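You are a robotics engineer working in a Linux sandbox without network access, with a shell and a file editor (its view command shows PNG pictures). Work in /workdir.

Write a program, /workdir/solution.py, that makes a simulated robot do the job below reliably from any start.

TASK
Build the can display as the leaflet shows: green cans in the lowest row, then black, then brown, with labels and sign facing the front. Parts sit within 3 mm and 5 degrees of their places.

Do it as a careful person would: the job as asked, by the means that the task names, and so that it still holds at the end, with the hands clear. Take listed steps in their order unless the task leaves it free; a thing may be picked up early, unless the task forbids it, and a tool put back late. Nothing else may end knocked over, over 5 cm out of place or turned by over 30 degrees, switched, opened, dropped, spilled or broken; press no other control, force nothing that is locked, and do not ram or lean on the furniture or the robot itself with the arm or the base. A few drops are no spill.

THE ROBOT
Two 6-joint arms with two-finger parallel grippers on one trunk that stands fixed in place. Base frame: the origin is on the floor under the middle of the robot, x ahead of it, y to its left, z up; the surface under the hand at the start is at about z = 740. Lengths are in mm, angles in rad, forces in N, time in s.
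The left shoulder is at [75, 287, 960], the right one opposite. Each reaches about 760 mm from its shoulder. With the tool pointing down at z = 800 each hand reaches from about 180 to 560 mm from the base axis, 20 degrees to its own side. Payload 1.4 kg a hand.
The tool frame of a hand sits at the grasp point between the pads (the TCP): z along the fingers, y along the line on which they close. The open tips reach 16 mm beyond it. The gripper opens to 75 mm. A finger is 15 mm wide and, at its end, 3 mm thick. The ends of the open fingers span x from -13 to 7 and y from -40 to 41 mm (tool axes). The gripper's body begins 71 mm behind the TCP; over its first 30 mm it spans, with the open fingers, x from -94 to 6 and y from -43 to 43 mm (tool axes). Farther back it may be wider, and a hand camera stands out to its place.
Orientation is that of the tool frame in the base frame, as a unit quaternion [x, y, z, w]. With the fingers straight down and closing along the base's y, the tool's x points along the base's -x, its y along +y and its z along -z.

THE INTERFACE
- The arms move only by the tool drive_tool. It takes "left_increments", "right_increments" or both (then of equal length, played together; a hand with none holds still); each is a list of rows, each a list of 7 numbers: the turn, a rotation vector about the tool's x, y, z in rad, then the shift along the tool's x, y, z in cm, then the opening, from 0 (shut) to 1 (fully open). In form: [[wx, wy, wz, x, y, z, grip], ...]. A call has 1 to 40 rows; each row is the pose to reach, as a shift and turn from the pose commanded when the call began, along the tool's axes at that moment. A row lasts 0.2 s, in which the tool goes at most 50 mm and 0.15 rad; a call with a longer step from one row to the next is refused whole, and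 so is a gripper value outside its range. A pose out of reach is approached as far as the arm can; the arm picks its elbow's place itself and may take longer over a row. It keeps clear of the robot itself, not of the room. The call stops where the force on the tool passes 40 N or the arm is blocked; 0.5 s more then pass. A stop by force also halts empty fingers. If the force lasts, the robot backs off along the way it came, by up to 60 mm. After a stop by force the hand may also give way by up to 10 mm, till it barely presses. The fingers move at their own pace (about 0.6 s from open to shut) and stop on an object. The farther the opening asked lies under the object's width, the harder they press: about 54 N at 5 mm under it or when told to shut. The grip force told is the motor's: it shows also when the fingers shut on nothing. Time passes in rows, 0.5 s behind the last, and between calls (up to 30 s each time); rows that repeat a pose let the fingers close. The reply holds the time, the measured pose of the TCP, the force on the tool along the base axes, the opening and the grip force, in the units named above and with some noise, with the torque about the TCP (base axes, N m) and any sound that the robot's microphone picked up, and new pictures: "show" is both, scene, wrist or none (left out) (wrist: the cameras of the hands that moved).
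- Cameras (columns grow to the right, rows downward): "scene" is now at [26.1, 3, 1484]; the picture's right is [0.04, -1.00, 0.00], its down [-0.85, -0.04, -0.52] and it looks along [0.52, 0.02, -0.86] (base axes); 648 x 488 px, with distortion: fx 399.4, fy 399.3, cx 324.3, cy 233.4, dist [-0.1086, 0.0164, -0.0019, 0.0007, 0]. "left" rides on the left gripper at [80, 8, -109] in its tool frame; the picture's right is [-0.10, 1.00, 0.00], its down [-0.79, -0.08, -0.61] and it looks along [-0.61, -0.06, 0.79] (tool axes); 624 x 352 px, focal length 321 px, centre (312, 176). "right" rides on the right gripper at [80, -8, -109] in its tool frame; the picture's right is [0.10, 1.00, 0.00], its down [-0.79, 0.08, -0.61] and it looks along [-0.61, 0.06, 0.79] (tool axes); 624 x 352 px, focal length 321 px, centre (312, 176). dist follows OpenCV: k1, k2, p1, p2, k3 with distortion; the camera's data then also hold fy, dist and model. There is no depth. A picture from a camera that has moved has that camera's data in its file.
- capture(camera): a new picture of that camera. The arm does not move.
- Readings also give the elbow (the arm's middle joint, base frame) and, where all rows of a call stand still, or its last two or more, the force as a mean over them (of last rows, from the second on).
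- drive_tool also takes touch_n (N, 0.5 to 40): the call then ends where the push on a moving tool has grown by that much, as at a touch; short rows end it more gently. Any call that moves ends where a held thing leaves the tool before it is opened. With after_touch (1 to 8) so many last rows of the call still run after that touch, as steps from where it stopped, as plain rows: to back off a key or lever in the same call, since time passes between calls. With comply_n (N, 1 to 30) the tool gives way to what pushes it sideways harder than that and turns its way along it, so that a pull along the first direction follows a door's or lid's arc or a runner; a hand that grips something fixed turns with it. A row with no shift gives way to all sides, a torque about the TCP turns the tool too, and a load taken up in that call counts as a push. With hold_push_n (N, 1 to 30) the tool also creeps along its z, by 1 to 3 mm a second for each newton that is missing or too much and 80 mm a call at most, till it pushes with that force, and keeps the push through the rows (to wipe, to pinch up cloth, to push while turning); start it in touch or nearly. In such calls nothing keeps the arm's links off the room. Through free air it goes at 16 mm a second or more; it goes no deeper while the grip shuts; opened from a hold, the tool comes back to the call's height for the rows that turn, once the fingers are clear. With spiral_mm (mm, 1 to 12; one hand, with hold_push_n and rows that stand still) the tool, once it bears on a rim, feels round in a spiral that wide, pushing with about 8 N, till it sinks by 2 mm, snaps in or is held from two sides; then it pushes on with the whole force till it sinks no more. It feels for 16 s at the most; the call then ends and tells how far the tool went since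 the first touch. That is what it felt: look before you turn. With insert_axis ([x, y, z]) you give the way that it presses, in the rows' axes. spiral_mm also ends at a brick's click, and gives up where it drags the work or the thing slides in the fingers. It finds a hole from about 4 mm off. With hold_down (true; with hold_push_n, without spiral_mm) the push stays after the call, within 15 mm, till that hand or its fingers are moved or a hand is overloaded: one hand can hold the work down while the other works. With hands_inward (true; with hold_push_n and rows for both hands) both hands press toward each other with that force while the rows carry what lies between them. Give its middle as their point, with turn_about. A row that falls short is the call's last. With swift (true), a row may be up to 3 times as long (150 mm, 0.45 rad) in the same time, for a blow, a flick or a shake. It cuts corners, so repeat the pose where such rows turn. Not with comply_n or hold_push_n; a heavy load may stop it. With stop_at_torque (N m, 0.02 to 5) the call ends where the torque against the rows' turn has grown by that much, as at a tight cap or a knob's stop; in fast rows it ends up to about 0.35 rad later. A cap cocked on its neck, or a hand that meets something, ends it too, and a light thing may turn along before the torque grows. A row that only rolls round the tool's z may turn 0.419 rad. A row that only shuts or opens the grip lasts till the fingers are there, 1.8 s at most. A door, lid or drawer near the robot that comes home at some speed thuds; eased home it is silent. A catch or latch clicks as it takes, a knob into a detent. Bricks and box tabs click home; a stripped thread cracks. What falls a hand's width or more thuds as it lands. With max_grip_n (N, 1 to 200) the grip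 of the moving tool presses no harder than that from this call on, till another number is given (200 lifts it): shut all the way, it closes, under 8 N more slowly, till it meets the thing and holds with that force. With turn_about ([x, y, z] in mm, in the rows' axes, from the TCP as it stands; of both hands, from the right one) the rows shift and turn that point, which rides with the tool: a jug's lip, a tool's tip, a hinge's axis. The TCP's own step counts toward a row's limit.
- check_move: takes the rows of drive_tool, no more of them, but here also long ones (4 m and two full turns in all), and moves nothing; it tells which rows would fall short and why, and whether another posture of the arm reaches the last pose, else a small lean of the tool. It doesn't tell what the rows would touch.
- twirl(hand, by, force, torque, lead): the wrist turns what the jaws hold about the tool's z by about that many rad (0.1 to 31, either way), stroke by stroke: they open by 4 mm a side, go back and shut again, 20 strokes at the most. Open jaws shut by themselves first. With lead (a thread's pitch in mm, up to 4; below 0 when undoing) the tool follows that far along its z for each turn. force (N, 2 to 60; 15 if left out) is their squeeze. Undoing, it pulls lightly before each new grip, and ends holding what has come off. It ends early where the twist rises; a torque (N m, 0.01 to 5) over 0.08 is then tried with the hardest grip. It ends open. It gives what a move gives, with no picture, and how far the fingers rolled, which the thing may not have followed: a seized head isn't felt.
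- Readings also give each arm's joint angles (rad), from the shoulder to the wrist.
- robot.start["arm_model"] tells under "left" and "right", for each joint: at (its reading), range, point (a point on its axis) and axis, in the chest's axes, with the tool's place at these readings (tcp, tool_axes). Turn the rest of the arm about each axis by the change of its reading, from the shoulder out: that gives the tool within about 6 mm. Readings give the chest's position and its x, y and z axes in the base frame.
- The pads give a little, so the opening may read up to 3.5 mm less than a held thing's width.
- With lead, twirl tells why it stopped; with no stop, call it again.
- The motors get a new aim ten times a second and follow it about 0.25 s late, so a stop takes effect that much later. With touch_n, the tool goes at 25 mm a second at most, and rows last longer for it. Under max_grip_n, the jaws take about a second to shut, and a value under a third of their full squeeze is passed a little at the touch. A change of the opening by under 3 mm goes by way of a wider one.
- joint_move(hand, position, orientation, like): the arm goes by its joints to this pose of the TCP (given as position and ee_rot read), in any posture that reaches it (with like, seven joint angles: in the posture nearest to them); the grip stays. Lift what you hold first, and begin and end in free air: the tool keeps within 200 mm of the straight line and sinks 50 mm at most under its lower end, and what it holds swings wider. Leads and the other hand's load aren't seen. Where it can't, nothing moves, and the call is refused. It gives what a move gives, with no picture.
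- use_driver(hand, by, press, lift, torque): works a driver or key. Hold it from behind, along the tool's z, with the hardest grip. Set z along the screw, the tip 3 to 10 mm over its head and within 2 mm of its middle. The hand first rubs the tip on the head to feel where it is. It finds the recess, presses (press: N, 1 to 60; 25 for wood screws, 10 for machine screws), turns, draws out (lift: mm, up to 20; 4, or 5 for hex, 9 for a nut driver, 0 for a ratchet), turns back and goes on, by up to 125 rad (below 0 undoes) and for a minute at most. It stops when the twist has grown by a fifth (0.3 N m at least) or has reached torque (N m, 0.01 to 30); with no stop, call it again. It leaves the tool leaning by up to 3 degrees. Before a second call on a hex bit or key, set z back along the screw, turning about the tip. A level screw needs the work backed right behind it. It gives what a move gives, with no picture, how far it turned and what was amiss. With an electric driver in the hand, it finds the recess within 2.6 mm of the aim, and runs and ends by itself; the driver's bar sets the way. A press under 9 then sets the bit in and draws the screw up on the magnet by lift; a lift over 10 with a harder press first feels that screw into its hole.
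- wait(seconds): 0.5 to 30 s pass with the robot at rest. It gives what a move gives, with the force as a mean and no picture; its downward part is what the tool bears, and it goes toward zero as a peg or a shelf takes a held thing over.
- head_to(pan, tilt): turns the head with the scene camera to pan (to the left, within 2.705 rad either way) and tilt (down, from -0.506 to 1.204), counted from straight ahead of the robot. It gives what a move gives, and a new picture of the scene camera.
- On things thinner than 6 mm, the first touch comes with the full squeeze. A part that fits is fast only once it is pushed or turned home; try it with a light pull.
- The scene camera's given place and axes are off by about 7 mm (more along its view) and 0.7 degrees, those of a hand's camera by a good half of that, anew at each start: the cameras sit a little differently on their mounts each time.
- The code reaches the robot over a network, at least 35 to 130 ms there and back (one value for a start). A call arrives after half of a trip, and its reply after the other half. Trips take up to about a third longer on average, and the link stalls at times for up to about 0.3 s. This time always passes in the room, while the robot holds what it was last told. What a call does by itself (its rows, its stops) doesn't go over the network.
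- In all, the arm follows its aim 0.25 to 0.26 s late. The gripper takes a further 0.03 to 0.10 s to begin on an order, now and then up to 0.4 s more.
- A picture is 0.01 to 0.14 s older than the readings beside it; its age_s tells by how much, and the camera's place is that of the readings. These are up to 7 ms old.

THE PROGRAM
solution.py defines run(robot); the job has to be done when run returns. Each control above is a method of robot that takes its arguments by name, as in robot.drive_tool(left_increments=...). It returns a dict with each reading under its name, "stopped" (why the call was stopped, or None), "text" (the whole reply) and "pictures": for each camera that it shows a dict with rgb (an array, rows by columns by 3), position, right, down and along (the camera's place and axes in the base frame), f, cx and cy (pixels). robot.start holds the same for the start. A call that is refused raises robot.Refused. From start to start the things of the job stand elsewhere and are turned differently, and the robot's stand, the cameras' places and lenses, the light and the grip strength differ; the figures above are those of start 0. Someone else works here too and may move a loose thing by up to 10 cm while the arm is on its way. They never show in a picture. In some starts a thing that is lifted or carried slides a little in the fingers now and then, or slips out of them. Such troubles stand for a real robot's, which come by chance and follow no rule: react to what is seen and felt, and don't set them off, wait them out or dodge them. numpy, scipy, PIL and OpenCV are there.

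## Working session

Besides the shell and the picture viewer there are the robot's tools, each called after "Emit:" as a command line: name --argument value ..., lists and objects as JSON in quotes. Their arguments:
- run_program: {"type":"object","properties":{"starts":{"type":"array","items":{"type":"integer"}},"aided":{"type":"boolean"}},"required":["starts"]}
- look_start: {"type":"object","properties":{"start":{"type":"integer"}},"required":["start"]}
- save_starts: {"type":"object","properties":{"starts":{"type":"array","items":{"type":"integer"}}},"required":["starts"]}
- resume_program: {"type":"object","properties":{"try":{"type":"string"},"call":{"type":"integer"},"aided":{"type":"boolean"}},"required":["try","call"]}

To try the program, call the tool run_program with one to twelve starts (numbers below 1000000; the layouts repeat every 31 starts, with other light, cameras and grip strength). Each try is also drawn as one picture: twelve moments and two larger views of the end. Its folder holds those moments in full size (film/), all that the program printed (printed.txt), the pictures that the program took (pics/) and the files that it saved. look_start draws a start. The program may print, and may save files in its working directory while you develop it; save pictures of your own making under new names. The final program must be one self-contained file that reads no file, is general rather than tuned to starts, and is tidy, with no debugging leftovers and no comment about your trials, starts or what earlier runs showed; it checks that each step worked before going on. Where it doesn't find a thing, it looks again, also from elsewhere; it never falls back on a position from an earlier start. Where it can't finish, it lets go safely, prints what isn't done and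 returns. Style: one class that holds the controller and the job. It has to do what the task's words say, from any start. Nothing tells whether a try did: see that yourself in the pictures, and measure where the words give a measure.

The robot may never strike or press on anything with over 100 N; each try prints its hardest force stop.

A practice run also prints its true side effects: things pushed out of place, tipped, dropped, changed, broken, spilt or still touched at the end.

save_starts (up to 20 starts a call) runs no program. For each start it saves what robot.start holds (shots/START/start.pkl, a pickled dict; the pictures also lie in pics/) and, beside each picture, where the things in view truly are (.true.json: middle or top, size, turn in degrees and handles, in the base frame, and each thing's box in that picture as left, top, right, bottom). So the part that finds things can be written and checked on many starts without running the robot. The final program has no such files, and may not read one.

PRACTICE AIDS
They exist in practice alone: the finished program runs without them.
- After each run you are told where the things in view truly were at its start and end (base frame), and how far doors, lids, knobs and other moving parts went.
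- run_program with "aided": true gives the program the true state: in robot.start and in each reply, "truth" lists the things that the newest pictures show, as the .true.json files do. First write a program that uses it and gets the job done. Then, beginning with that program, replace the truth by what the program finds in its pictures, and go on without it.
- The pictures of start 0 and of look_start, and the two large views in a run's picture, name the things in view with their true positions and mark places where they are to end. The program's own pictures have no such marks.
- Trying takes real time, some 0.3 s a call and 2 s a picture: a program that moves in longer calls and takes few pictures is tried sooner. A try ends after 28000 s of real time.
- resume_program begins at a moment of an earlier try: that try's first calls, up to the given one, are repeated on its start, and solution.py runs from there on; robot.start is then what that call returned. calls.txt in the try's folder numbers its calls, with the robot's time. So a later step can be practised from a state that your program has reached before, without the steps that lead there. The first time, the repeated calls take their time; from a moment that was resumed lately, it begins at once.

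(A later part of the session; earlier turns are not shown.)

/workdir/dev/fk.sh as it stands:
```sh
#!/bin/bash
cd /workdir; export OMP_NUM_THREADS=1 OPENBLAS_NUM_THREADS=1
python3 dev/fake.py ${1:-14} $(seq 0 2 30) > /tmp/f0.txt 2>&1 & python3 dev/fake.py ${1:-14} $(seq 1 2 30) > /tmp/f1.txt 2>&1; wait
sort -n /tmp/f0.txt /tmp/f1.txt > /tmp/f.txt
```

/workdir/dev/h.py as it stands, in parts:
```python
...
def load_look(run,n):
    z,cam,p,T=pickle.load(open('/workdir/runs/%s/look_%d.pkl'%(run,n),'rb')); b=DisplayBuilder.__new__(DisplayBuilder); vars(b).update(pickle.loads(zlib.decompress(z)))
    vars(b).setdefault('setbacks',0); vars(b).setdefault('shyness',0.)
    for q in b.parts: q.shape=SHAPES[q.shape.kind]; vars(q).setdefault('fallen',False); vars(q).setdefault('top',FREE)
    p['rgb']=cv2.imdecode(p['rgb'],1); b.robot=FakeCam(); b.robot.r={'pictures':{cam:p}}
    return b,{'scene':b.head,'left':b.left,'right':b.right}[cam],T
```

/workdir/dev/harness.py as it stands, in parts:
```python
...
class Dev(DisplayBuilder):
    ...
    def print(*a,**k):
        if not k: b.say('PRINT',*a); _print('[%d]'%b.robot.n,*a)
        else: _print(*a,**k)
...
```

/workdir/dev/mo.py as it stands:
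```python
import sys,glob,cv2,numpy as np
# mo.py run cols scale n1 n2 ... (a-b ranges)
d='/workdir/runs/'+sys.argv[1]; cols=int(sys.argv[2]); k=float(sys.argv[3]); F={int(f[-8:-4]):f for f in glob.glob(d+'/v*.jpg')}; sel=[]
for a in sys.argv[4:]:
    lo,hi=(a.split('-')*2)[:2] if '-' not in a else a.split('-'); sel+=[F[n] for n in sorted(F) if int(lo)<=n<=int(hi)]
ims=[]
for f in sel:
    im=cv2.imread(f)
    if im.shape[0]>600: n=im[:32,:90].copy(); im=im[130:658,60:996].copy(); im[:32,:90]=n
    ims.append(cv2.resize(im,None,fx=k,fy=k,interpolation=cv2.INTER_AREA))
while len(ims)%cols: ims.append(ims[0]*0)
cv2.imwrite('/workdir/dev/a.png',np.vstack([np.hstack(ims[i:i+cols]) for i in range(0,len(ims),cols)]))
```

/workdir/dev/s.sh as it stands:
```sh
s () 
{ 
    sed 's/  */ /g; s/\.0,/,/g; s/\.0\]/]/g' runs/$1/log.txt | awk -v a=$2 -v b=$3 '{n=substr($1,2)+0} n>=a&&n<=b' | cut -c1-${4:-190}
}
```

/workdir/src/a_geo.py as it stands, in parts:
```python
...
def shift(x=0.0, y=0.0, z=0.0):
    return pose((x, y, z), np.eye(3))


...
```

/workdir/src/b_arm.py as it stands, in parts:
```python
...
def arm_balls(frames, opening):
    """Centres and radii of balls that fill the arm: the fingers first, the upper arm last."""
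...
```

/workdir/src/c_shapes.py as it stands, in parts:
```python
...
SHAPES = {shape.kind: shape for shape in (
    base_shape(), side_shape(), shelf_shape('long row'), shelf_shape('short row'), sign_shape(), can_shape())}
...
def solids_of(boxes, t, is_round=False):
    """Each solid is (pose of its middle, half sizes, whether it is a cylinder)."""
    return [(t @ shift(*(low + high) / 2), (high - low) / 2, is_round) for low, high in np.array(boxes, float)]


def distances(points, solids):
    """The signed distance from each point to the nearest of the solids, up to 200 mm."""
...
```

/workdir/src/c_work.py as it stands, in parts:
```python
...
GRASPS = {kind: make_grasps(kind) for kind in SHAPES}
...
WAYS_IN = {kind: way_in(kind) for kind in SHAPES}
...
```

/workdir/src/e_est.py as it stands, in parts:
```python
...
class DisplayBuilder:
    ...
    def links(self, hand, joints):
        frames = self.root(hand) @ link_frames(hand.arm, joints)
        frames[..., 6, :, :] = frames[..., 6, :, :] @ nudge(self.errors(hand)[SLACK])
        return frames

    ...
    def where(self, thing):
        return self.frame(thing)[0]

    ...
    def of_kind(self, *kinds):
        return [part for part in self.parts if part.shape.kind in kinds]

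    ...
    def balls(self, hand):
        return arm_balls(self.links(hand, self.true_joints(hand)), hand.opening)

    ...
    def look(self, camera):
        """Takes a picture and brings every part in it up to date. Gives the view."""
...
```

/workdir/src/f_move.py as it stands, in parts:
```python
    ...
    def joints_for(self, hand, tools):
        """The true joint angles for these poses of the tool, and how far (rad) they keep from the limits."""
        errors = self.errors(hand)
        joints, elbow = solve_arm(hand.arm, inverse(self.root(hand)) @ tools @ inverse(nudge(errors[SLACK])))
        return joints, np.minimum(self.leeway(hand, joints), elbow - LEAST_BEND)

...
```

```bash
cd /workdir; cat > dev/x2.py <<'E'
exec(open('/workdir/dev/h.py').read())
b,cam,T=load_look('040_start54',391)
v=b.look(cam)
c,r=b.balls(b.right); sign=b.of_kind('sign')[0]; g=distances(c,b.solids([sign]))-r; print(np.sort(g)[:5],np.argsort(g)[:5])
# gaps at places for grasps
G=GRASPS['can']
for p,pl in zip(b.of_kind('can'),b.places[6:]): pass
for i,pl in enumerate(b.places[6:],6):
    solids=b.solids([q.part for q in b.places[:6]]+[b.base])+[s for q in b.places[6:i] for s in solids_of(SHAPES['can'].boxes,b.where(b.base)@q.pose,True)]
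    t=b.where(b.base)@pl.pose; out=[]
    for g in [54+k for k in range(6)]+[270+k for k in range(6)]:
        tools=t@np.array([WAYS_IN['can'].touch,shift()])@G.tools[g]
        cc,rr=arm_balls(b.links(b.right,b.joints_for(b.right,tools)[0]),53.); out.append((distances(cc,solids)-rr).min())
    print(pl.name[:12],np.round(out,0))
E
python dev/x2.py; (bash dev/fk.sh 14 > /dev/null 2>&1 &) ; . dev/s.sh; s 039_start41 190 470 170 | grep -v -e lined -e ' post' -e ' miss'
```

```text
[-4.79 -1.46  1.37  3.82  5.47] [43 42 18 41 17]
brown can 1  [-12. -14.  -8.  -4.  12.  19. -13. -14.  -8.   1.  15.  27.]
brown can 2  [ -7. -14.  -8.  -4.  11.  19.  -7. -14.  -8.   1.  15.  21.]
black can 1  [-18.  -9.  -2.   8.  17.  17. -12.  -6.   2.  11.  18.  17.]
black can 2  [-17.  -9.  -2.   8.  14.  15. -12.  -6.   2.  11.  16.  16.]
black can 3  [-17.  -9.  -2.   8.  14.  15. -12.  -6.   2.  11.  16.  16.]
green can 1  [-5.  2. 10. 17. 18. 17. -1.  6. 13. 19. 19. 18.]
green can 2  [-5.  2. 10. 14. 14. 15. -1.  6. 13. 16. 16. 16.]
green can 3  [-5.  2. 10. 14. 14. 15. -0.  6. 13. 16. 16. 16.]
[190 351s] reach left long1 est [427.4 377.1 739.9] yaw 139.0 tilt 0.3 TRUE [430, 377, 746] -41.0 0 z[740, 752] grasp 10 [ 0. 0. 18.] tilt 0
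[199 371s] shut 60.1 off [-0.5 0.9 -0.1] [-0.3 0. 0.1]
[202 375s] insert lowest shelf
[203 380s] TEXT stopped in row 9 (left hand): the held thing left the tool; the commanded pose is now the measured one
[203 380s] PRINT Setback: the left arm stopped: stopped in row 9 (left hand): the held thing left the tool; the commanded pose is now the measured one
[204 382s] PRINT Setback: a part slipped out of the left hand
[204 382s] locate long1 [343.9 273.1 874. ]
[206 386s] located long1 est [414.1 345.5 740. ] yaw -45.9 tilt 0.0 TRUE [417, 345, 746] -46.0 0 z[740, 752] top 10000.00
[207 386s] reach left long1 est [414.1 345.4 740. ] yaw -45.9 tilt 0.0 TRUE [417, 345, 746] -46.0 0 z[740, 752] grasp 2 [ 0. 0. 18.] tilt 0
[220 411s] shut 60.1 off [-0.5 1.5 -0.8] [-0.1 0. -0. ]
[222 414s] insert lowest shelf
[239 444s] work True (-2.1 -1.2 8.8|-0 0 0) (0.6 -1.4 0.7|-0 -0 -0) [287, 20, 785] -91.0 0 z[779, 791]
[241 449s] let go long1 est [285.2 18. 779.6] yaw -90.9 tilt 0.1 TRUE [287, 20, 785] -91.0 0 z[779, 791]
[243 449s] STEP middle shelf
[244 449s] look scene 8 seen; shor3*0.40/1.00/0 side4*0.36/1.00/1 side5*0.32/1.00/0 long2*0.44/0.17/0
[244 449s] reach left long2 est [260.5 387.8 740. ] yaw 88.2 tilt 0.2 TRUE [264, 388, 746] -92.0 0 z[740, 752] grasp 2 [ 0. 0. 18.] tilt 0
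[254 476s] shut 60.1 off [1.5 1. 0.8] [-0.2 0.8 -0.1]
[256 478s] insert middle shelf
[270 511s] look right 5 seen; long2:0.82/1.00/3 side5*0.14/1.00/3
[282 530s] work False (-10.2 8.2 28.8|3 0 -0) [358, 27, 843] 89.0 4 z[835, 851]
[298 553s] look right 3 seen; side5*0.50/1.00/16 long2:0.83/1.00/4 shor3*0.33/0.08/4 side4*0.45/1.00/0
[301 557s] look right 3 seen; long2:0.79/1.00/1 side5*0.26/1.00/8 shor3*0.38/1.00/1
[302 557s] work True (-3.0 -0.5 4.6|2 1 -0) (-3.1 0.2 1.5|-1 0 -0) [351, 20, 816] 89.0 1 z[809, 822]
[304 562s] let go long2 est [349. 21.1 810.4] yaw -90.8 tilt 1.0 TRUE [351, 18, 815] 89.0 0 z[809, 821]
[306 562s] STEP top shelf
[307 562s] look scene 11 seen; shor3*0.35/1.00/0 side5*0.44/1.00/0 side4*0.49/1.00/1
[307 562s] reach left shor3 est [594. 370.2 739.9] yaw 89.4 tilt 0.0 TRUE [597, 369, 746] -91.0 0 z[740, 752] grasp 10 [ 0. 0. 18.] tilt 0
[310 578s] PRINT Setback: the left arm fell short
[311 578s] reach left shor3 est [594. 370.2 739.9] yaw 89.4 tilt 0.0 TRUE [597, 369, 746] -91.0 0 z[740, 752] grasp 10 [ 0. 0. 18.] tilt 0
[315 584s] TEXT stops so far: 1, the hardest at 40 N | stopped in row 3 (left hand): the force on the tool passed its limit at 40 N (the readings are from after the stop)
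[315 584s] PRINT Setback: the left arm stopped: stopped in row 3 (left hand): the force on the tool passed its limit at 40 N (the readings are from after the stop); the c
[316 584s] reach left shor3 est [594.1 370.2 739.8] yaw 89.4 tilt 0.0 TRUE [597, 369, 746] -91.0 0 z[740, 752] grasp 35 [-20. 0. 18.7] tilt 10
[317 593s] TEXT stops so far: 1, the hardest at 40 N
[319 596s] TEXT stops so far: 1, the hardest at 40 N
[320 598s] TEXT stops so far: 1, the hardest at 40 N
[321 600s] TEXT stops so far: 1, the hardest at 40 N
[322 602s] TEXT stops so far: 1, the hardest at 40 N
[323 604s] TEXT stops so far: 1, the hardest at 40 N
[324 606s] TEXT stops so far: 1, the hardest at 40 N
[325 608s] TEXT stops so far: 1, the hardest at 40 N
[326 610s] TEXT stops so far: 1, the hardest at 40 N
[327 611s] TEXT stops so far: 1, the hardest at 40 N
[329 614s] TEXT stops so far: 1, the hardest at 40 N
[330 616s] TEXT stops so far: 1, the hardest at 40 N
[331 618s] TEXT stops so far: 1, the hardest at 40 N
[332 620s] TEXT stops so far: 1, the hardest at 40 N
[333 622s] TEXT stops so far: 1, the hardest at 40 N
[334 624s] TEXT stops so far: 1, the hardest at 40 N
[335 626s] TEXT stops so far: 1, the hardest at 40 N
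[336 628s] TEXT stops so far: 1, the hardest at 40 N
[337 630s] TEXT stops so far: 1, the hardest at 40 N
[338 631s] TEXT stops so far: 1, the hardest at 40 N
[339 633s] TEXT stops so far: 1, the hardest at 40 N
[340 635s] TEXT stops so far: 1, the hardest at 40 N
[341 636s] TEXT stops so far: 1, the hardest at 40 N
[342 639s] TEXT stops so far: 1, the hardest at 40 N
[342 639s] PRINT Setback: the fingers shut to 2 mm, not on the short row
[343 639s] reach left shor3 est [594.2 370.1 739.8] yaw 89.4 tilt 0.0 TRUE [628, 368, 746] -90.0 0 z[740, 752] grasp 36 [-20. 0. 18.9] tilt 20
[344 643s] TEXT stops so far: 1, the hardest at 40 N
[346 646s] TEXT stops so far: 2, the hardest at 40 N | stopped in row 8 (left hand): the force on the tool passed its limit at 40 N (the readings are from after the stop)
[346 646s] PRINT Setback: the left arm stopped: stopped in row 8 (left hand): the force on the tool passed its limit at 40 N (the readings are from after the stop); the c
[347 646s] shunt shor3 [506.9 338. ] 92 tilt 0
[347 646s] reach left shor3 est [625.8 367.2 739.9] yaw 91.1 tilt 0.0 TRUE [630, 368, 746] -90.0 0 z[740, 752] grasp 91 [ 0. 0. 22.2] tilt 30
[348 649s] TEXT stops so far: 2, the hardest at 40 N
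[349 656s] TEXT stops so far: 2, the hardest at 40 N
[351 659s] TEXT stops so far: 2, the hardest at 40 N
[352 661s] TEXT stops so far: 2, the hardest at 40 N
[353 662s] TEXT stops so far: 2, the hardest at 40 N
[354 664s] TEXT stops so far: 2, the hardest at 40 N
[355 666s] TEXT stops so far: 2, the hardest at 40 N
[357 668s] TEXT stops so far: 2, the hardest at 40 N
[358 671s] TEXT stops so far: 2, the hardest at 40 N
[359 673s] TEXT stops so far: 2, the hardest at 40 N
[359 673s] shut 23.9 off [-5.5 2.9 -0.1] [ 0.2 -1. -0.3]
[360 675s] TEXT stops so far: 2, the hardest at 40 N
[362 678s] TEXT stops so far: 2, the hardest at 40 N
[364 681s] TEXT stops so far: 2, the hardest at 40 N
[365 682s] TEXT stops so far: 2, the hardest at 40 N
[366 685s] TEXT stops so far: 2, the hardest at 40 N
[366 685s] let go shor3 est [513.7 340.6 740.8] yaw 92.2 tilt 1.4 TRUE [539, 345, 746] -88.0 0 z[740, 752]
[368 685s] reach left shor3 est [533.5 345.3 740. ] yaw 92.7 tilt 0.1 TRUE [539, 345, 746] -88.0 0 z[740, 752] grasp 3 [ 0. 0. 18.7] tilt 10
[369 688s] TEXT stops so far: 2, the hardest at 40 N
[370 694s] TEXT stops so far: 2, the hardest at 40 N
[372 696s] TEXT stops so far: 2, the hardest at 40 N
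[373 698s] TEXT stops so far: 2, the hardest at 40 N
[374 700s] TEXT stops so far: 2, the hardest at 40 N
[375 701s] TEXT stops so far: 2, the hardest at 40 N
[376 703s] TEXT stops so far: 2, the hardest at 40 N
[378 706s] TEXT stops so far: 2, the hardest at 40 N
[379 708s] TEXT stops so far: 2, the hardest at 40 N
[380 709s] TEXT stops so far: 2, the hardest at 40 N
[381 711s] TEXT stops so far: 2, the hardest at 40 N
[382 714s] TEXT stops so far: 2, the hardest at 40 N
[382 714s] PRINT Setback: the fingers shut to 0 mm, not on the short row
[383 714s] reach left shor3 est [531.9 345.4 740.1] yaw 92.8 tilt 0.1 TRUE [538, 345, 746] -88.0 0 z[740, 752] grasp 3 [ 0. 0. 18.7] tilt 10
[384 717s] TEXT stops so far: 2, the hardest at 40 N
[386 719s] TEXT stops so far: 2, the hardest at 40 N
[387 721s] TEXT stops so far: 2, the hardest at 40 N
[388 723s] TEXT stops so far: 2, the hardest at 40 N
[388 723s] shut 60.1 off [-0.3 -2.9 1.2] [ 0.5 -0.1 -0.1]
[389 725s] TEXT stops so far: 2, the hardest at 40 N
[390 725s] insert top shelf
[391 739s] TEXT stops so far: 2, the hardest at 40 N
[392 743s] TEXT stops so far: 2, the hardest at 40 N
[393 748s] TEXT stops so far: 2, the hardest at 40 N
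[396 751s] TEXT stops so far: 2, the hardest at 40 N
[397 753s] TEXT stops so far: 2, the hardest at 40 N
[398 754s] TEXT stops so far: 2, the hardest at 40 N
[399 756s] TEXT stops so far: 2, the hardest at 40 N
[400 758s] TEXT stops so far: 2, the hardest at 40 N
[401 760s] TEXT stops so far: 2, the hardest at 40 N
[402 761s] TEXT stops so far: 2, the hardest at 40 N
[403 763s] TEXT stops so far: 2, the hardest at 40 N
[405 763s] look left 6 seen; shor3:0.89/1.00/0 can9*0.41/1.00/1
[406 765s] TEXT stops so far: 2, the hardest at 40 N
[407 767s] TEXT stops so far: 2, the hardest at 40 N
[408 768s] TEXT stops so far: 2, the hardest at 40 N
[409 770s] TEXT stops so far: 2, the hardest at 40 N
[410 772s] TEXT stops so far: 2, the hardest at 40 N
[411 773s] TEXT stops so far: 2, the hardest at 40 N
[412 775s] TEXT stops so far: 2, the hardest at 40 N
[413 776s] TEXT stops so far: 2, the hardest at 40 N
[414 779s] TEXT stops so far: 2, the hardest at 40 N
[416 779s] look left 6 seen; shor3:0.89/1.00/3
[417 783s] TEXT stops so far: 2, the hardest at 40 N
[419 783s] work True (-3.4 1.1 4.1|-0 1 0) (-1.0 0.9 0.8|0 0 -0) [413, 17, 845] 89.0 0 z[839, 851]
[420 786s] TEXT stops so far: 2, the hardest at 40 N
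[421 788s] TEXT stops so far: 2, the hardest at 40 N
[421 788s] let go shor3 est [409.6 16.5 839.7] yaw -90.6 tilt 0.4 TRUE [413, 17, 845] 89.0 0 z[839, 851]
[423 788s] STEP sign
[424 788s] reach right sign6 est [ 374.6 -228.8 748.1] yaw -178.5 tilt 0.1 TRUE [376, -227, 778] -179.0 0 z[748, 808] grasp 114 [ 0. 0. 44.] tilt 30
[425 796s] TEXT stops so far: 2, the hardest at 40 N
[426 798s] TEXT stops so far: 2, the hardest at 40 N
[427 802s] TEXT stops so far: 2, the hardest at 40 N
[429 805s] TEXT stops so far: 2, the hardest at 40 N
[431 808s] TEXT stops so far: 2, the hardest at 40 N
[432 810s] TEXT stops so far: 2, the hardest at 40 N
[433 812s] TEXT stops so far: 2, the hardest at 40 N
[433 812s] shut 4.1 off [-1.8 0.6 -0.8] [-0.2 -0.2 0. ]
[434 814s] TEXT stops so far: 2, the hardest at 40 N
[435 814s] look right 7 seen;
[436 814s] look right 7 seen;
[436 814s] insert sign
[437 824s] TEXT stops so far: 2, the hardest at 40 N
[438 828s] TEXT stops so far: 2, the hardest at 40 N
[440 828s] look right 4 seen;
[441 833s] TEXT stops so far: 2, the hardest at 40 N
[442 834s] TEXT stops so far: 2, the hardest at 40 N
[443 836s] TEXT stops so far: 2, the hardest at 40 N
[444 838s] TEXT stops so far: 2, the hardest at 40 N
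[446 838s] look right 3 seen;
[447 841s] TEXT stops so far: 2, the hardest at 40 N
[448 843s] TEXT stops so far: 2, the hardest at 40 N
[450 843s] look right 3 seen;
[450 843s] work False (-0.1 0.8 22.5|12 -0 -0) [451, 16, 954] -91.0 12 z[924, 985]
[451 847s] TEXT stops so far: 2, the hardest at 40 N
[452 849s] TEXT stops so far: 2, the hardest at 40 N
[454 849s] look right 4 seen;
[455 853s] TEXT stops so far: 2, the hardest at 40 N
[456 855s] TEXT stops so far: 2, the hardest at 40 N
[458 855s] look right 4 seen;
[459 860s] TEXT stops so far: 2, the hardest at 40 N
[461 860s] look right 3 seen;
[461 860s] work False (-0.8 1.6 21.1|12 0 -0) [452, 17, 953] -91.0 11 z[923, 983]
[462 863s] TEXT stops so far: 2, the hardest at 40 N
[463 865s] TEXT stops so far: 2, the hardest at 40 N
[465 865s] look right 4 seen;
[466 869s] TEXT stops so far: 2, the hardest at 40 N
[468 869s] look right 3 seen;
[469 874s] TEXT stops so far: 2, the hardest at 40 N
```

```bash
cd /workdir; cat > dev/s.sh <<'E'
s () { sed 's/  */ /g; s/\.0,/,/g; s/\.0\]/]/g' runs/$1/log.txt | grep -v -E 'TEXT stops so far: [0-9]+, the hardest at [0-9]+ N$' | awk -v a=$2 -v b=$3 '{n=substr($1,2)+0} n>=a&&n<=b' | cut -c1-${4:-190}; }
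E
sed -n '308,318p;343,347p' runs/039_start41/calls.txt | cut -c1-400; ls runs/039_start41/look_3[0-9][0-9].pkl | tr '\n' ' ' | sed 's/runs.039_start41.look_//g'; cat dev/why.py | head -20
```

```text
308 569.1 s drive_tool
309 577.0 s drive_tool
310 577.9 s joint_move
311 577.9 s capture
312 581.1 s drive_tool
313 581.2 s capture
314 583.3 s drive_tool
315 584.3 s drive_tool
316 584.4 s capture
317 593.4 s drive_tool
318 593.5 s capture
343 638.9 s capture
344 642.7 s drive_tool
345 642.8 s capture
346 645.7 s drive_tool
347 645.8 s capture
301.pkl 302.pkl 305.pkl 306.pkl 307.pkl 311.pkl 313.pkl 316.pkl 318.pkl 328.pkl 343.pkl 345.pkl 347.pkl 350.pkl 356.pkl 361.pkl 363.pkl 367.pkl 368.pkl 371.pkl 377.pkl 383.pkl 385.pkl 390.pkl 394.pkl 395.pkl exec(open('/workdir/dev/h.py').read())
def load_snap(run,n):
    b=DisplayBuilder.__new__(DisplayBuilder); vars(b).update(pickle.load(open('/workdir/runs/%s/snap_%d.pkl'%(run,n),'rb')))
    for q in b.parts: q.shape=SHAPES[q.shape.kind]
    return b
if __name__=='__main__':
  for run,n in (('037_start9',492),('037_start7',488),('037_start1',390)):
    b=load_snap(run,n); p,=[q for q in b.parts if q.fallen and q.shape.round]; t=b.where(p); G=GRASPS['can']
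    print(run,apply(t,p.shape.middle),t[:3,Z],'top',p.top,'base',b.where(b.base)[:3,3],'front',b.room.front)
    print([np.round(b.where(q)[:2,3]) for q in b.loose('can')])
    for h in b.hands:
        a=b.grasp_costs(h,p,t); f=b.grasp_costs(h,p,t,solids=[]); g=b.grasp_costs(h,p,t,solids=b.obstacles(*b.loose('can')))
        print(h.name,'ok',np.isfinite(a).sum(),'no solids',np.isfinite(f).sum(),'no cans',np.isfinite(g).sum(), sorted(set(np.round(180-np.array([tilt_of(x) for x in G.tools[np.isfinite(a)]])/RAD))))
    for lying in (False,True):
        t0=time.time(); r=b.find_spot(p,b.display_zone(),lying=lying); print(lying,r[0],len(b.free_spots(p,b.display_zone(),lying)),time.time()-t0)
    z=b.zone_for(p); print('zone',z and [q.number for q in b.in_zone(z)],p.number)
```

```bash
cd /workdir; . dev/s.sh; s 039_start41 470 1100 200 | grep -v -e lined -e ' post' -e ' miss' -e ' look '
```

```text
[477 883s] work True (0.7 1.5 18.6|11 -0 -0) (3.0 0.1 3.5|1 -1 -0) (0.6 -0.3 0.2|0 -0 0) [455, 15, 932] -91.0 0 z[902, 962]
[479 888s] let go sign6 est [451.8 14.3 903. ] yaw -90.7 tilt 0.4 TRUE [455, 15, 932] -91.0 0 z[902, 962]
[481 888s] STEP brown can 1 of the top row
[482 888s] reach right can13 est [ 516.5 -344.1 740. ] yaw -104.0 tilt 0.0 TRUE [517, -344, 768] -104.0 0 z[740, 796] grasp 57 [ 0. 0. 38.] tilt 30
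[489 910s] shut 51.7 off [-4.8 1.8 1. ] [-0. -0.6 -0.2]
[491 912s] insert brown can 1 of the top row
[504 944s] work True (-0.4 1.2 1.1|1 -0 1) [412, 57, 875] -92.0 2 z[846, 904]
[506 949s] let go can13 est [408. 55.8 846.9] yaw -89.8 tilt 1.4 TRUE [413, 57, 874] -91.0 0 z[846, 902]
[508 949s] STEP brown can 2 of the top row
[509 949s] reach right can10 est [ 430.2 -298.1 739.7] yaw -30.4 tilt 0.0 TRUE [433, -296, 768] -32.0 0 z[740, 796] grasp 57 [ 0. 0. 38.] tilt 30
[519 974s] shut 51.9 off [-0. 0.4 -0.1] [ 0. -0.2 0.1]
[522 977s] insert brown can 2 of the top row
[538 1008s] work True (0.6 -0.1 1.5|1 -0 -0) [411, -25, 875] -92.0 2 z[846, 904]
[540 1013s] let go can10 est [405.9 -22.8 847.2] yaw -90.8 tilt 0.8 TRUE [411, -25, 874] -91.0 0 z[846, 902]
[542 1013s] STEP black can 1 of the middle row
[543 1013s] reach right can14 est [ 573.6 -205.5 739.8] yaw -52.4 tilt 0.0 TRUE [577, -208, 768] -53.0 0 z[740, 796] grasp 58 [ 0. 0. 38.] tilt 40
[550 1033s] shut 51.8 off [-6.1 -0.6 -0.7] [ 0.3 -0.8 -0.3]
[552 1035s] insert black can 1 of the middle row
[565 1066s] work True (-2.1 2.1 0.5|1 0 -0) [353, 94, 844] -92.0 1 z[816, 873]
[567 1071s] let go can14 est [347.4 95.6 816.5] yaw -91.1 tilt 0.6 TRUE [353, 93, 844] -92.0 0 z[816, 872]
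[569 1071s] STEP black can 2 of the middle row
[573 1085s] reach right can12 est [ 587.1 -425.4 740. ] yaw -94.6 tilt 0.0 TRUE [589, -426, 768] -95.0 0 z[740, 796] grasp 273 [ 0. 0. 46.] tilt 30
[579 1097s] shut 51.9 off [ 0.3 -0.5 -0.4] [ 0.3 -0.1 -0.1]
[582 1101s] insert black can 2 of the middle row
[601 1141s] work False (-10.0 -9.7 9.3|-4 -0 2) [357, 21, 850] -90.0 3 z[821, 879]
[628 1182s] work False (1.3 5.9 5.7|-1 1 1) [357, 16, 850] -90.0 1 z[821, 878]
[653 1225s] work False (-5.3 5.8 5.2|-1 0 1) [414, -22, 874] -94.0 0 z[846, 902]
[680 1278s] work False (17.1 -12.7 4.2|-4 -2 0) [414, -25, 874] -91.0 1 z[846, 903]
[708 1336s] work False (14.9 -12.2 7.2|-2 -3 1) [415, -13, 876] -101.0 5 z[846, 906]
[733 1380s] work False (12.9 -11.6 7.4|-0 -2 -0) [415, -17, 875] -102.0 1 z[846, 903]
[758 1424s] work False (23.9 -14.2 9.0|-3 -4 -0) [416, -15, 874] -100.0 1 z[846, 903]
[783 1470s] work False (20.0 -14.2 9.4|-3 -5 -1) [415, -18, 874] -99.0 0 z[846, 902]
[810 1522s] work False (19.1 -12.6 9.3|-2 -5 -0) [416, -19, 874] -100.0 0 z[846, 902]
[835 1563s] work False (17.3 -13.3 8.7|-3 -4 0) [416, -15, 874] -100.0 0 z[846, 902]
[860 1607s] work False (12.5 -12.9 7.1|-2 -2 -0) [416, -19, 874] -100.0 1 z[846, 903]
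[885 1648s] work False (16.4 -13.0 7.1|-2 -3 -1) [416, -15, 874] -100.0 0 z[846, 902]
[885 1648s] PRINT Setback: the black can 2 of the middle row did not go in
[893 1672s] let go can12 est [ 516.9 -357.5 741.2] yaw 160.9 tilt 0.8
[898 1683s] TEXT right hand out of reach, approached as far as the arm can: row 6 (row 6: the arm would meet the robot's body; short by 21.0 mm and 0.087 rad) | stops so far: 2, the hardest at 40 N
[899 1684s] PRINT Setback: the right arm fell short
[901 1687s] TEXT right hand out of reach, approached as far as the arm can: row 1 (row 1: the arm would meet the robot's body; short by 16.0 mm and 0.052 rad) | stops so far: 2, the hardest at 40 N
[902 1687s] PRINT Setback: the right arm fell short
[903 1687s] locate can7 [ 310.3 -432.7 740.4]
[904 1690s] TEXT right hand out of reach, approached as far as the arm can: row 1 (row 1: the arm would meet the robot's body; short by 24.0 mm and 0.07 rad) | stops so far: 2, the hardest at 40 N
[905 1691s] PRINT Setback: the right arm fell short
[907 1693s] TEXT right hand out of reach, approached as far as the arm can: row 1 (row 1: the arm would meet the robot's body; short by 7.0 mm and 0.07 rad) | stops so far: 2, the hardest at 40 N
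[908 1694s] PRINT Setback: the right arm fell short
[909 1694s] locate can7 [ 310.3 -432.7 740.4]
[910 1696s] TEXT right hand out of reach, approached as far as the arm can: row 1 (row 1: the arm would meet the robot's body; short by 18.0 mm and 0.035 rad) | stops so far: 2, the hardest at 40 N
[911 1697s] PRINT Setback: the right arm fell short
[912 1697s] locate can7 [ 310.2 -432.7 740.4]
[914 1705s] located can7 est [ 274.8 -426. 740. ] yaw -54.0 tilt 0.0 TRUE [281, -424, 768] -55.0 0 z[740, 796] top 10004.86
[914 1705s] reach right can12 est [ 445.5 -341.8 740. ] yaw 160.0 tilt 0.0 TRUE [453, -342, 768] 160.0 0 z[740, 796] grasp 272 [ 0. 0. 46.] tilt 20
[917 1714s] PRINT Setback: a can was not as it had been
[918 1714s] locate can9 [ 381. -407.3 740. ]
[920 1724s] located can9 est [ 381.1 -407.4 740. ] yaw -68.0 tilt 0.0 TRUE [388, -407, 768] -69.0 0 z[740, 796] top 10007.28
[920 1724s] reach right can12 est [ 519.7 -357.6 740. ] yaw 160.9 tilt 0.0 grasp 64 [ 0. 0. 38.] tilt 40
[933 1750s] shut 51.7 off [-1.1 1.6 2.3] [-0.1 -0.2 0.2]
[935 1753s] insert black can 2 of the middle row
[957 1796s] work False (-0.6 -4.9 4.8|-1 -0 1) [416, -17, 874] -101.0 0 z[846, 902]
[969 1816s] work True (-1.7 0.5 1.4|1 0 -0) [416, -20, 874] -101.0 0 z[846, 902]
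[971 1820s] let go can12 est [423.7 11.4 817.6] yaw -90.7 tilt 1.0 TRUE [416, -22, 874] -101.0 0 z[846, 902]
[975 1825s] STEP black can 3 of the middle row
[976 1825s] locate can9 [ 380.9 -407.1 740. ]
[978 1832s] located can9 est [ 380.9 -407.1 740. ] yaw -68.0 tilt 0.0 TRUE [388, -407, 768] -69.0 0 z[740, 796] top 10007.34
[978 1832s] reach right can7 est [ 274.7 -425.9 740. ] yaw -53.0 tilt 0.0 TRUE [281, -424, 768] -55.0 0 z[740, 796] grasp 283 [ 0. 0. 46.] tilt 10
[980 1838s] TEXT right hand out of reach, approached as far as the arm can: row 13 (row 13: the arm would meet the robot's body; short by 7.0 mm and 0.035 rad) | stops so far: 2, the hardest at 40 N
[981 1838s] PRINT Setback: the right arm fell short
[982 1838s] reach right can7 est [ 274.6 -425.9 740. ] yaw -53.0 tilt 0.0 TRUE [281, -424, 768] -55.0 0 z[740, 796] grasp 283 [ 0. 0. 46.] tilt 10
[983 1841s] TEXT right hand out of reach, approached as far as the arm can: row 1 (row 1: the arm would meet the robot's body; short by 16.0 mm and 0.07 rad) | stops so far: 2, the hardest at 40 N
[984 1841s] PRINT Setback: the right arm fell short
[985 1841s] reach right can7 est [ 274.5 -425.8 740. ] yaw -53.0 tilt 0.0 TRUE [281, -424, 768] -55.0 0 z[740, 796] grasp 283 [ 0. 0. 46.] tilt 10
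[986 1844s] TEXT right hand out of reach, approached as far as the arm can: row 1 (row 1: the arm would meet the robot's body; short by 15.0 mm and 0.052 rad) | stops so far: 2, the hardest at 40 N
[987 1845s] PRINT Setback: the right arm fell short
[989 1847s] TEXT right hand out of reach, approached as far as the arm can: row 3 (row 3: the arm would meet the robot's body; short by 5.0 mm and 0.07 rad) | stops so far: 2, the hardest at 40 N
[990 1848s] PRINT Setback: the right arm fell short
[991 1848s] reach right can7 est [ 274.5 -425.8 740. ] yaw -54.0 tilt 0.0 TRUE [281, -424, 768] -55.0 0 z[740, 796] grasp 283 [ 0. 0. 46.] tilt 10
[992 1851s] TEXT right hand out of reach, approached as far as the arm can: row 2 (row 2: the arm would meet the robot's body; short by 5.0 mm and 0.035 rad) | stops so far: 2, the hardest at 40 N
[993 1852s] PRINT Setback: the right arm fell short
[994 1852s] reach right can7 est [ 274.4 -425.8 740. ] yaw -54.0 tilt 0.0 TRUE [281, -424, 768] -55.0 0 z[740, 796] grasp 283 [ 0. 0. 46.] tilt 10
[995 1854s] TEXT right hand out of reach, approached as far as the arm can: row 1 (row 1: the arm would meet the robot's body; short by 5.0 mm and 0.052 rad) | stops so far: 2, the hardest at 40 N
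[996 1855s] PRINT Setback: the right arm fell short
[998 1864s] reach right can7 est [ 274.4 -425.8 740. ] yaw -54.0 tilt 0.0 TRUE [281, -424, 768] -55.0 0 z[740, 796] grasp 283 [ 0. 0. 46.] tilt 10
[1000 1875s] TEXT right hand out of reach, approached as far as the arm can: row 3 (row 3: the arm would meet the robot's body; short by 6.0 mm and 0.07 rad) | stops so far: 2, the hardest at 40 N
[1001 1876s] PRINT Setback: the right arm fell short
[1003 1885s] shunt can7 [ 283.8 -425.5] -58 tilt 0
[1003 1885s] reach right can7 est [ 274.4 -425.8 740. ] yaw -53.0 tilt 0.0 TRUE [281, -424, 768] -55.0 0 z[740, 796] grasp 288 [ 0. 0. 46.] tilt 0
[1004 1896s] TEXT right hand out of reach, approached as far as the arm can: row 38 (row 38: the arm would meet the robot's body; short by 14.0 mm and 0.035 rad) | stops so far: 2, the hardest at 40 N
[1005 1896s] PRINT Setback: the right arm fell short
[1008 1908s] PRINT Setback: no can is within reach
[1009 1908s] PRINT Setback: no can is within reach
[1010 1908s] PRINT Setback: no can is within reach
[1011 1908s] PRINT Setback: no can is within reach
[1012 1908s] PRINT Setback: no can is within reach
[1013 1908s] PRINT Setback: no can is within reach
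[1013 1908s] PRINT Not done: black can 3 of the middle row, green can 1 of the lowest row, green can 2 of the lowest row, green can 3 of the lowest row
```

```bash
cd /workdir; . dev/s.sh; s 039_start41 566 660 210; python dev/mo.py 039_start41 3 0.66 566 567 569 584 585 586 587 588 589 590 591 592 593 594 595 596 597 598 599 600 601; ls runs/039_start41/v05[6-9]*.jpg | sed 's/.*v0//' | tr '\n' ' '
```

```text
[567 1071s] let go can14 est [347.4 95.6 816.5] yaw -91.1 tilt 0.6 TRUE [353, 93, 844] -92.0 0 z[816, 872]
[569 1071s] look right 8 seen; base0*0.93/0.02/21
[569 1071s] miss can14 1.6 1.2 0.5 [-1.1 1.1 0.6] [-0.9 -1.1 -0.5] [353, 93, 844] -92.0 0 z[816, 872]
[569 1071s] STEP black can 2 of the middle row
[570 1071s] look scene 5 seen; side5*0.44/1.00/0 can9*0.18/0.02/1
[573 1085s] reach right can12 est [ 587.1 -425.4 740. ] yaw -94.6 tilt 0.0 TRUE [589, -426, 768] -95.0 0 z[740, 796] grasp 273 [ 0. 0. 46.] tilt 30
[579 1097s] shut 51.9 off [ 0.3 -0.5 -0.4] [ 0.3 -0.1 -0.1]
[582 1101s] look right 1 seen; can12*0.78/0.01/2
[582 1101s] insert black can 2 of the middle row
[584 1116s] post [-111.6 290. 115.7] cpu 0.2
[588 1121s] lined 2 [-0.6 0.3 -0.1] [ 0. 0.1 -0.2] [352, 19, 858] -92.0 9 z[826, 890]
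[598 1136s] lined 8 [ -0.5 -14.9 -3.3] [-2.3 -0.5 0.9] [357, 19, 855] -91.0 9 z[822, 888]
[601 1141s] look right 5 seen; long2*0.38/0.16/13 shor3*0.49/0.21/8 can12:0.76/1.00/3 can14*0.29/0.06/1 can13*0.24/1.00/0
[601 1141s] work False (-10.0 -9.7 9.3|-4 -0 2) [357, 21, 850] -90.0 3 z[821, 879]
[604 1148s] look left 11 seen; side5*0.47/1.00/0 can12*0.41/0.06/9 can10*0.41/1.00/1
[605 1148s] look right 8 seen; can12*0.78/0.02/0
[613 1163s] lined 8 [ 7.2 -9.9 -2.4] [-1.5 -1.4 0.2] [357, 13, 855] -92.0 8 z[823, 886]
[615 1163s] look right 4 seen; long2*0.10/0.01/1 shor3*0.04/1.00/0 can12:0.75/1.00/7 can14*0.35/0.07/2
[623 1177s] lined 8 [-0.3 -5.8 -1.6] [-0.8 -0.1 0. ] [357, 13, 854] -91.0 9 z[822, 886]
[625 1182s] look left 12 seen; can12*0.29/1.00/1
[626 1182s] look right 6 seen; can12*0.80/0.03/3 can13*0.14/0.01/6
[628 1182s] look right 7 seen; can12:0.72/1.00/6 base0*0.30/1.00/1
[628 1182s] work False (1.3 5.9 5.7|-1 1 1) [357, 16, 850] -90.0 1 z[821, 878]
[640 1204s] lined 8 [ 0.7 -11.6 -2.5] [-2.6 0.3 0.3] [357, 19, 856] -91.0 10 z[822, 889]
[650 1219s] lined 8 [ -0.4 -11.4 -2.7] [-3.4 0.4 0.8] [357, 19, 856] -91.0 10 z[822, 889]
[652 1225s] look left 12 seen; can12:0.79/0.33/9
[653 1225s] look right 6 seen; can12:0.70/0.09/15 can13*0.18/1.00/1
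[653 1225s] work False (-5.3 5.8 5.2|-1 0 1) [414, -22, 874] -94.0 0 z[846, 902]
[656 1231s] look left 12 seen; can12:0.74/0.18/5
560.jpg 564.jpg 565.jpg 568.jpg 569.jpg 570.jpg 573.jpg 576.jpg 582.jpg 585.jpg 586.jpg 589.jpg 590.jpg 
```

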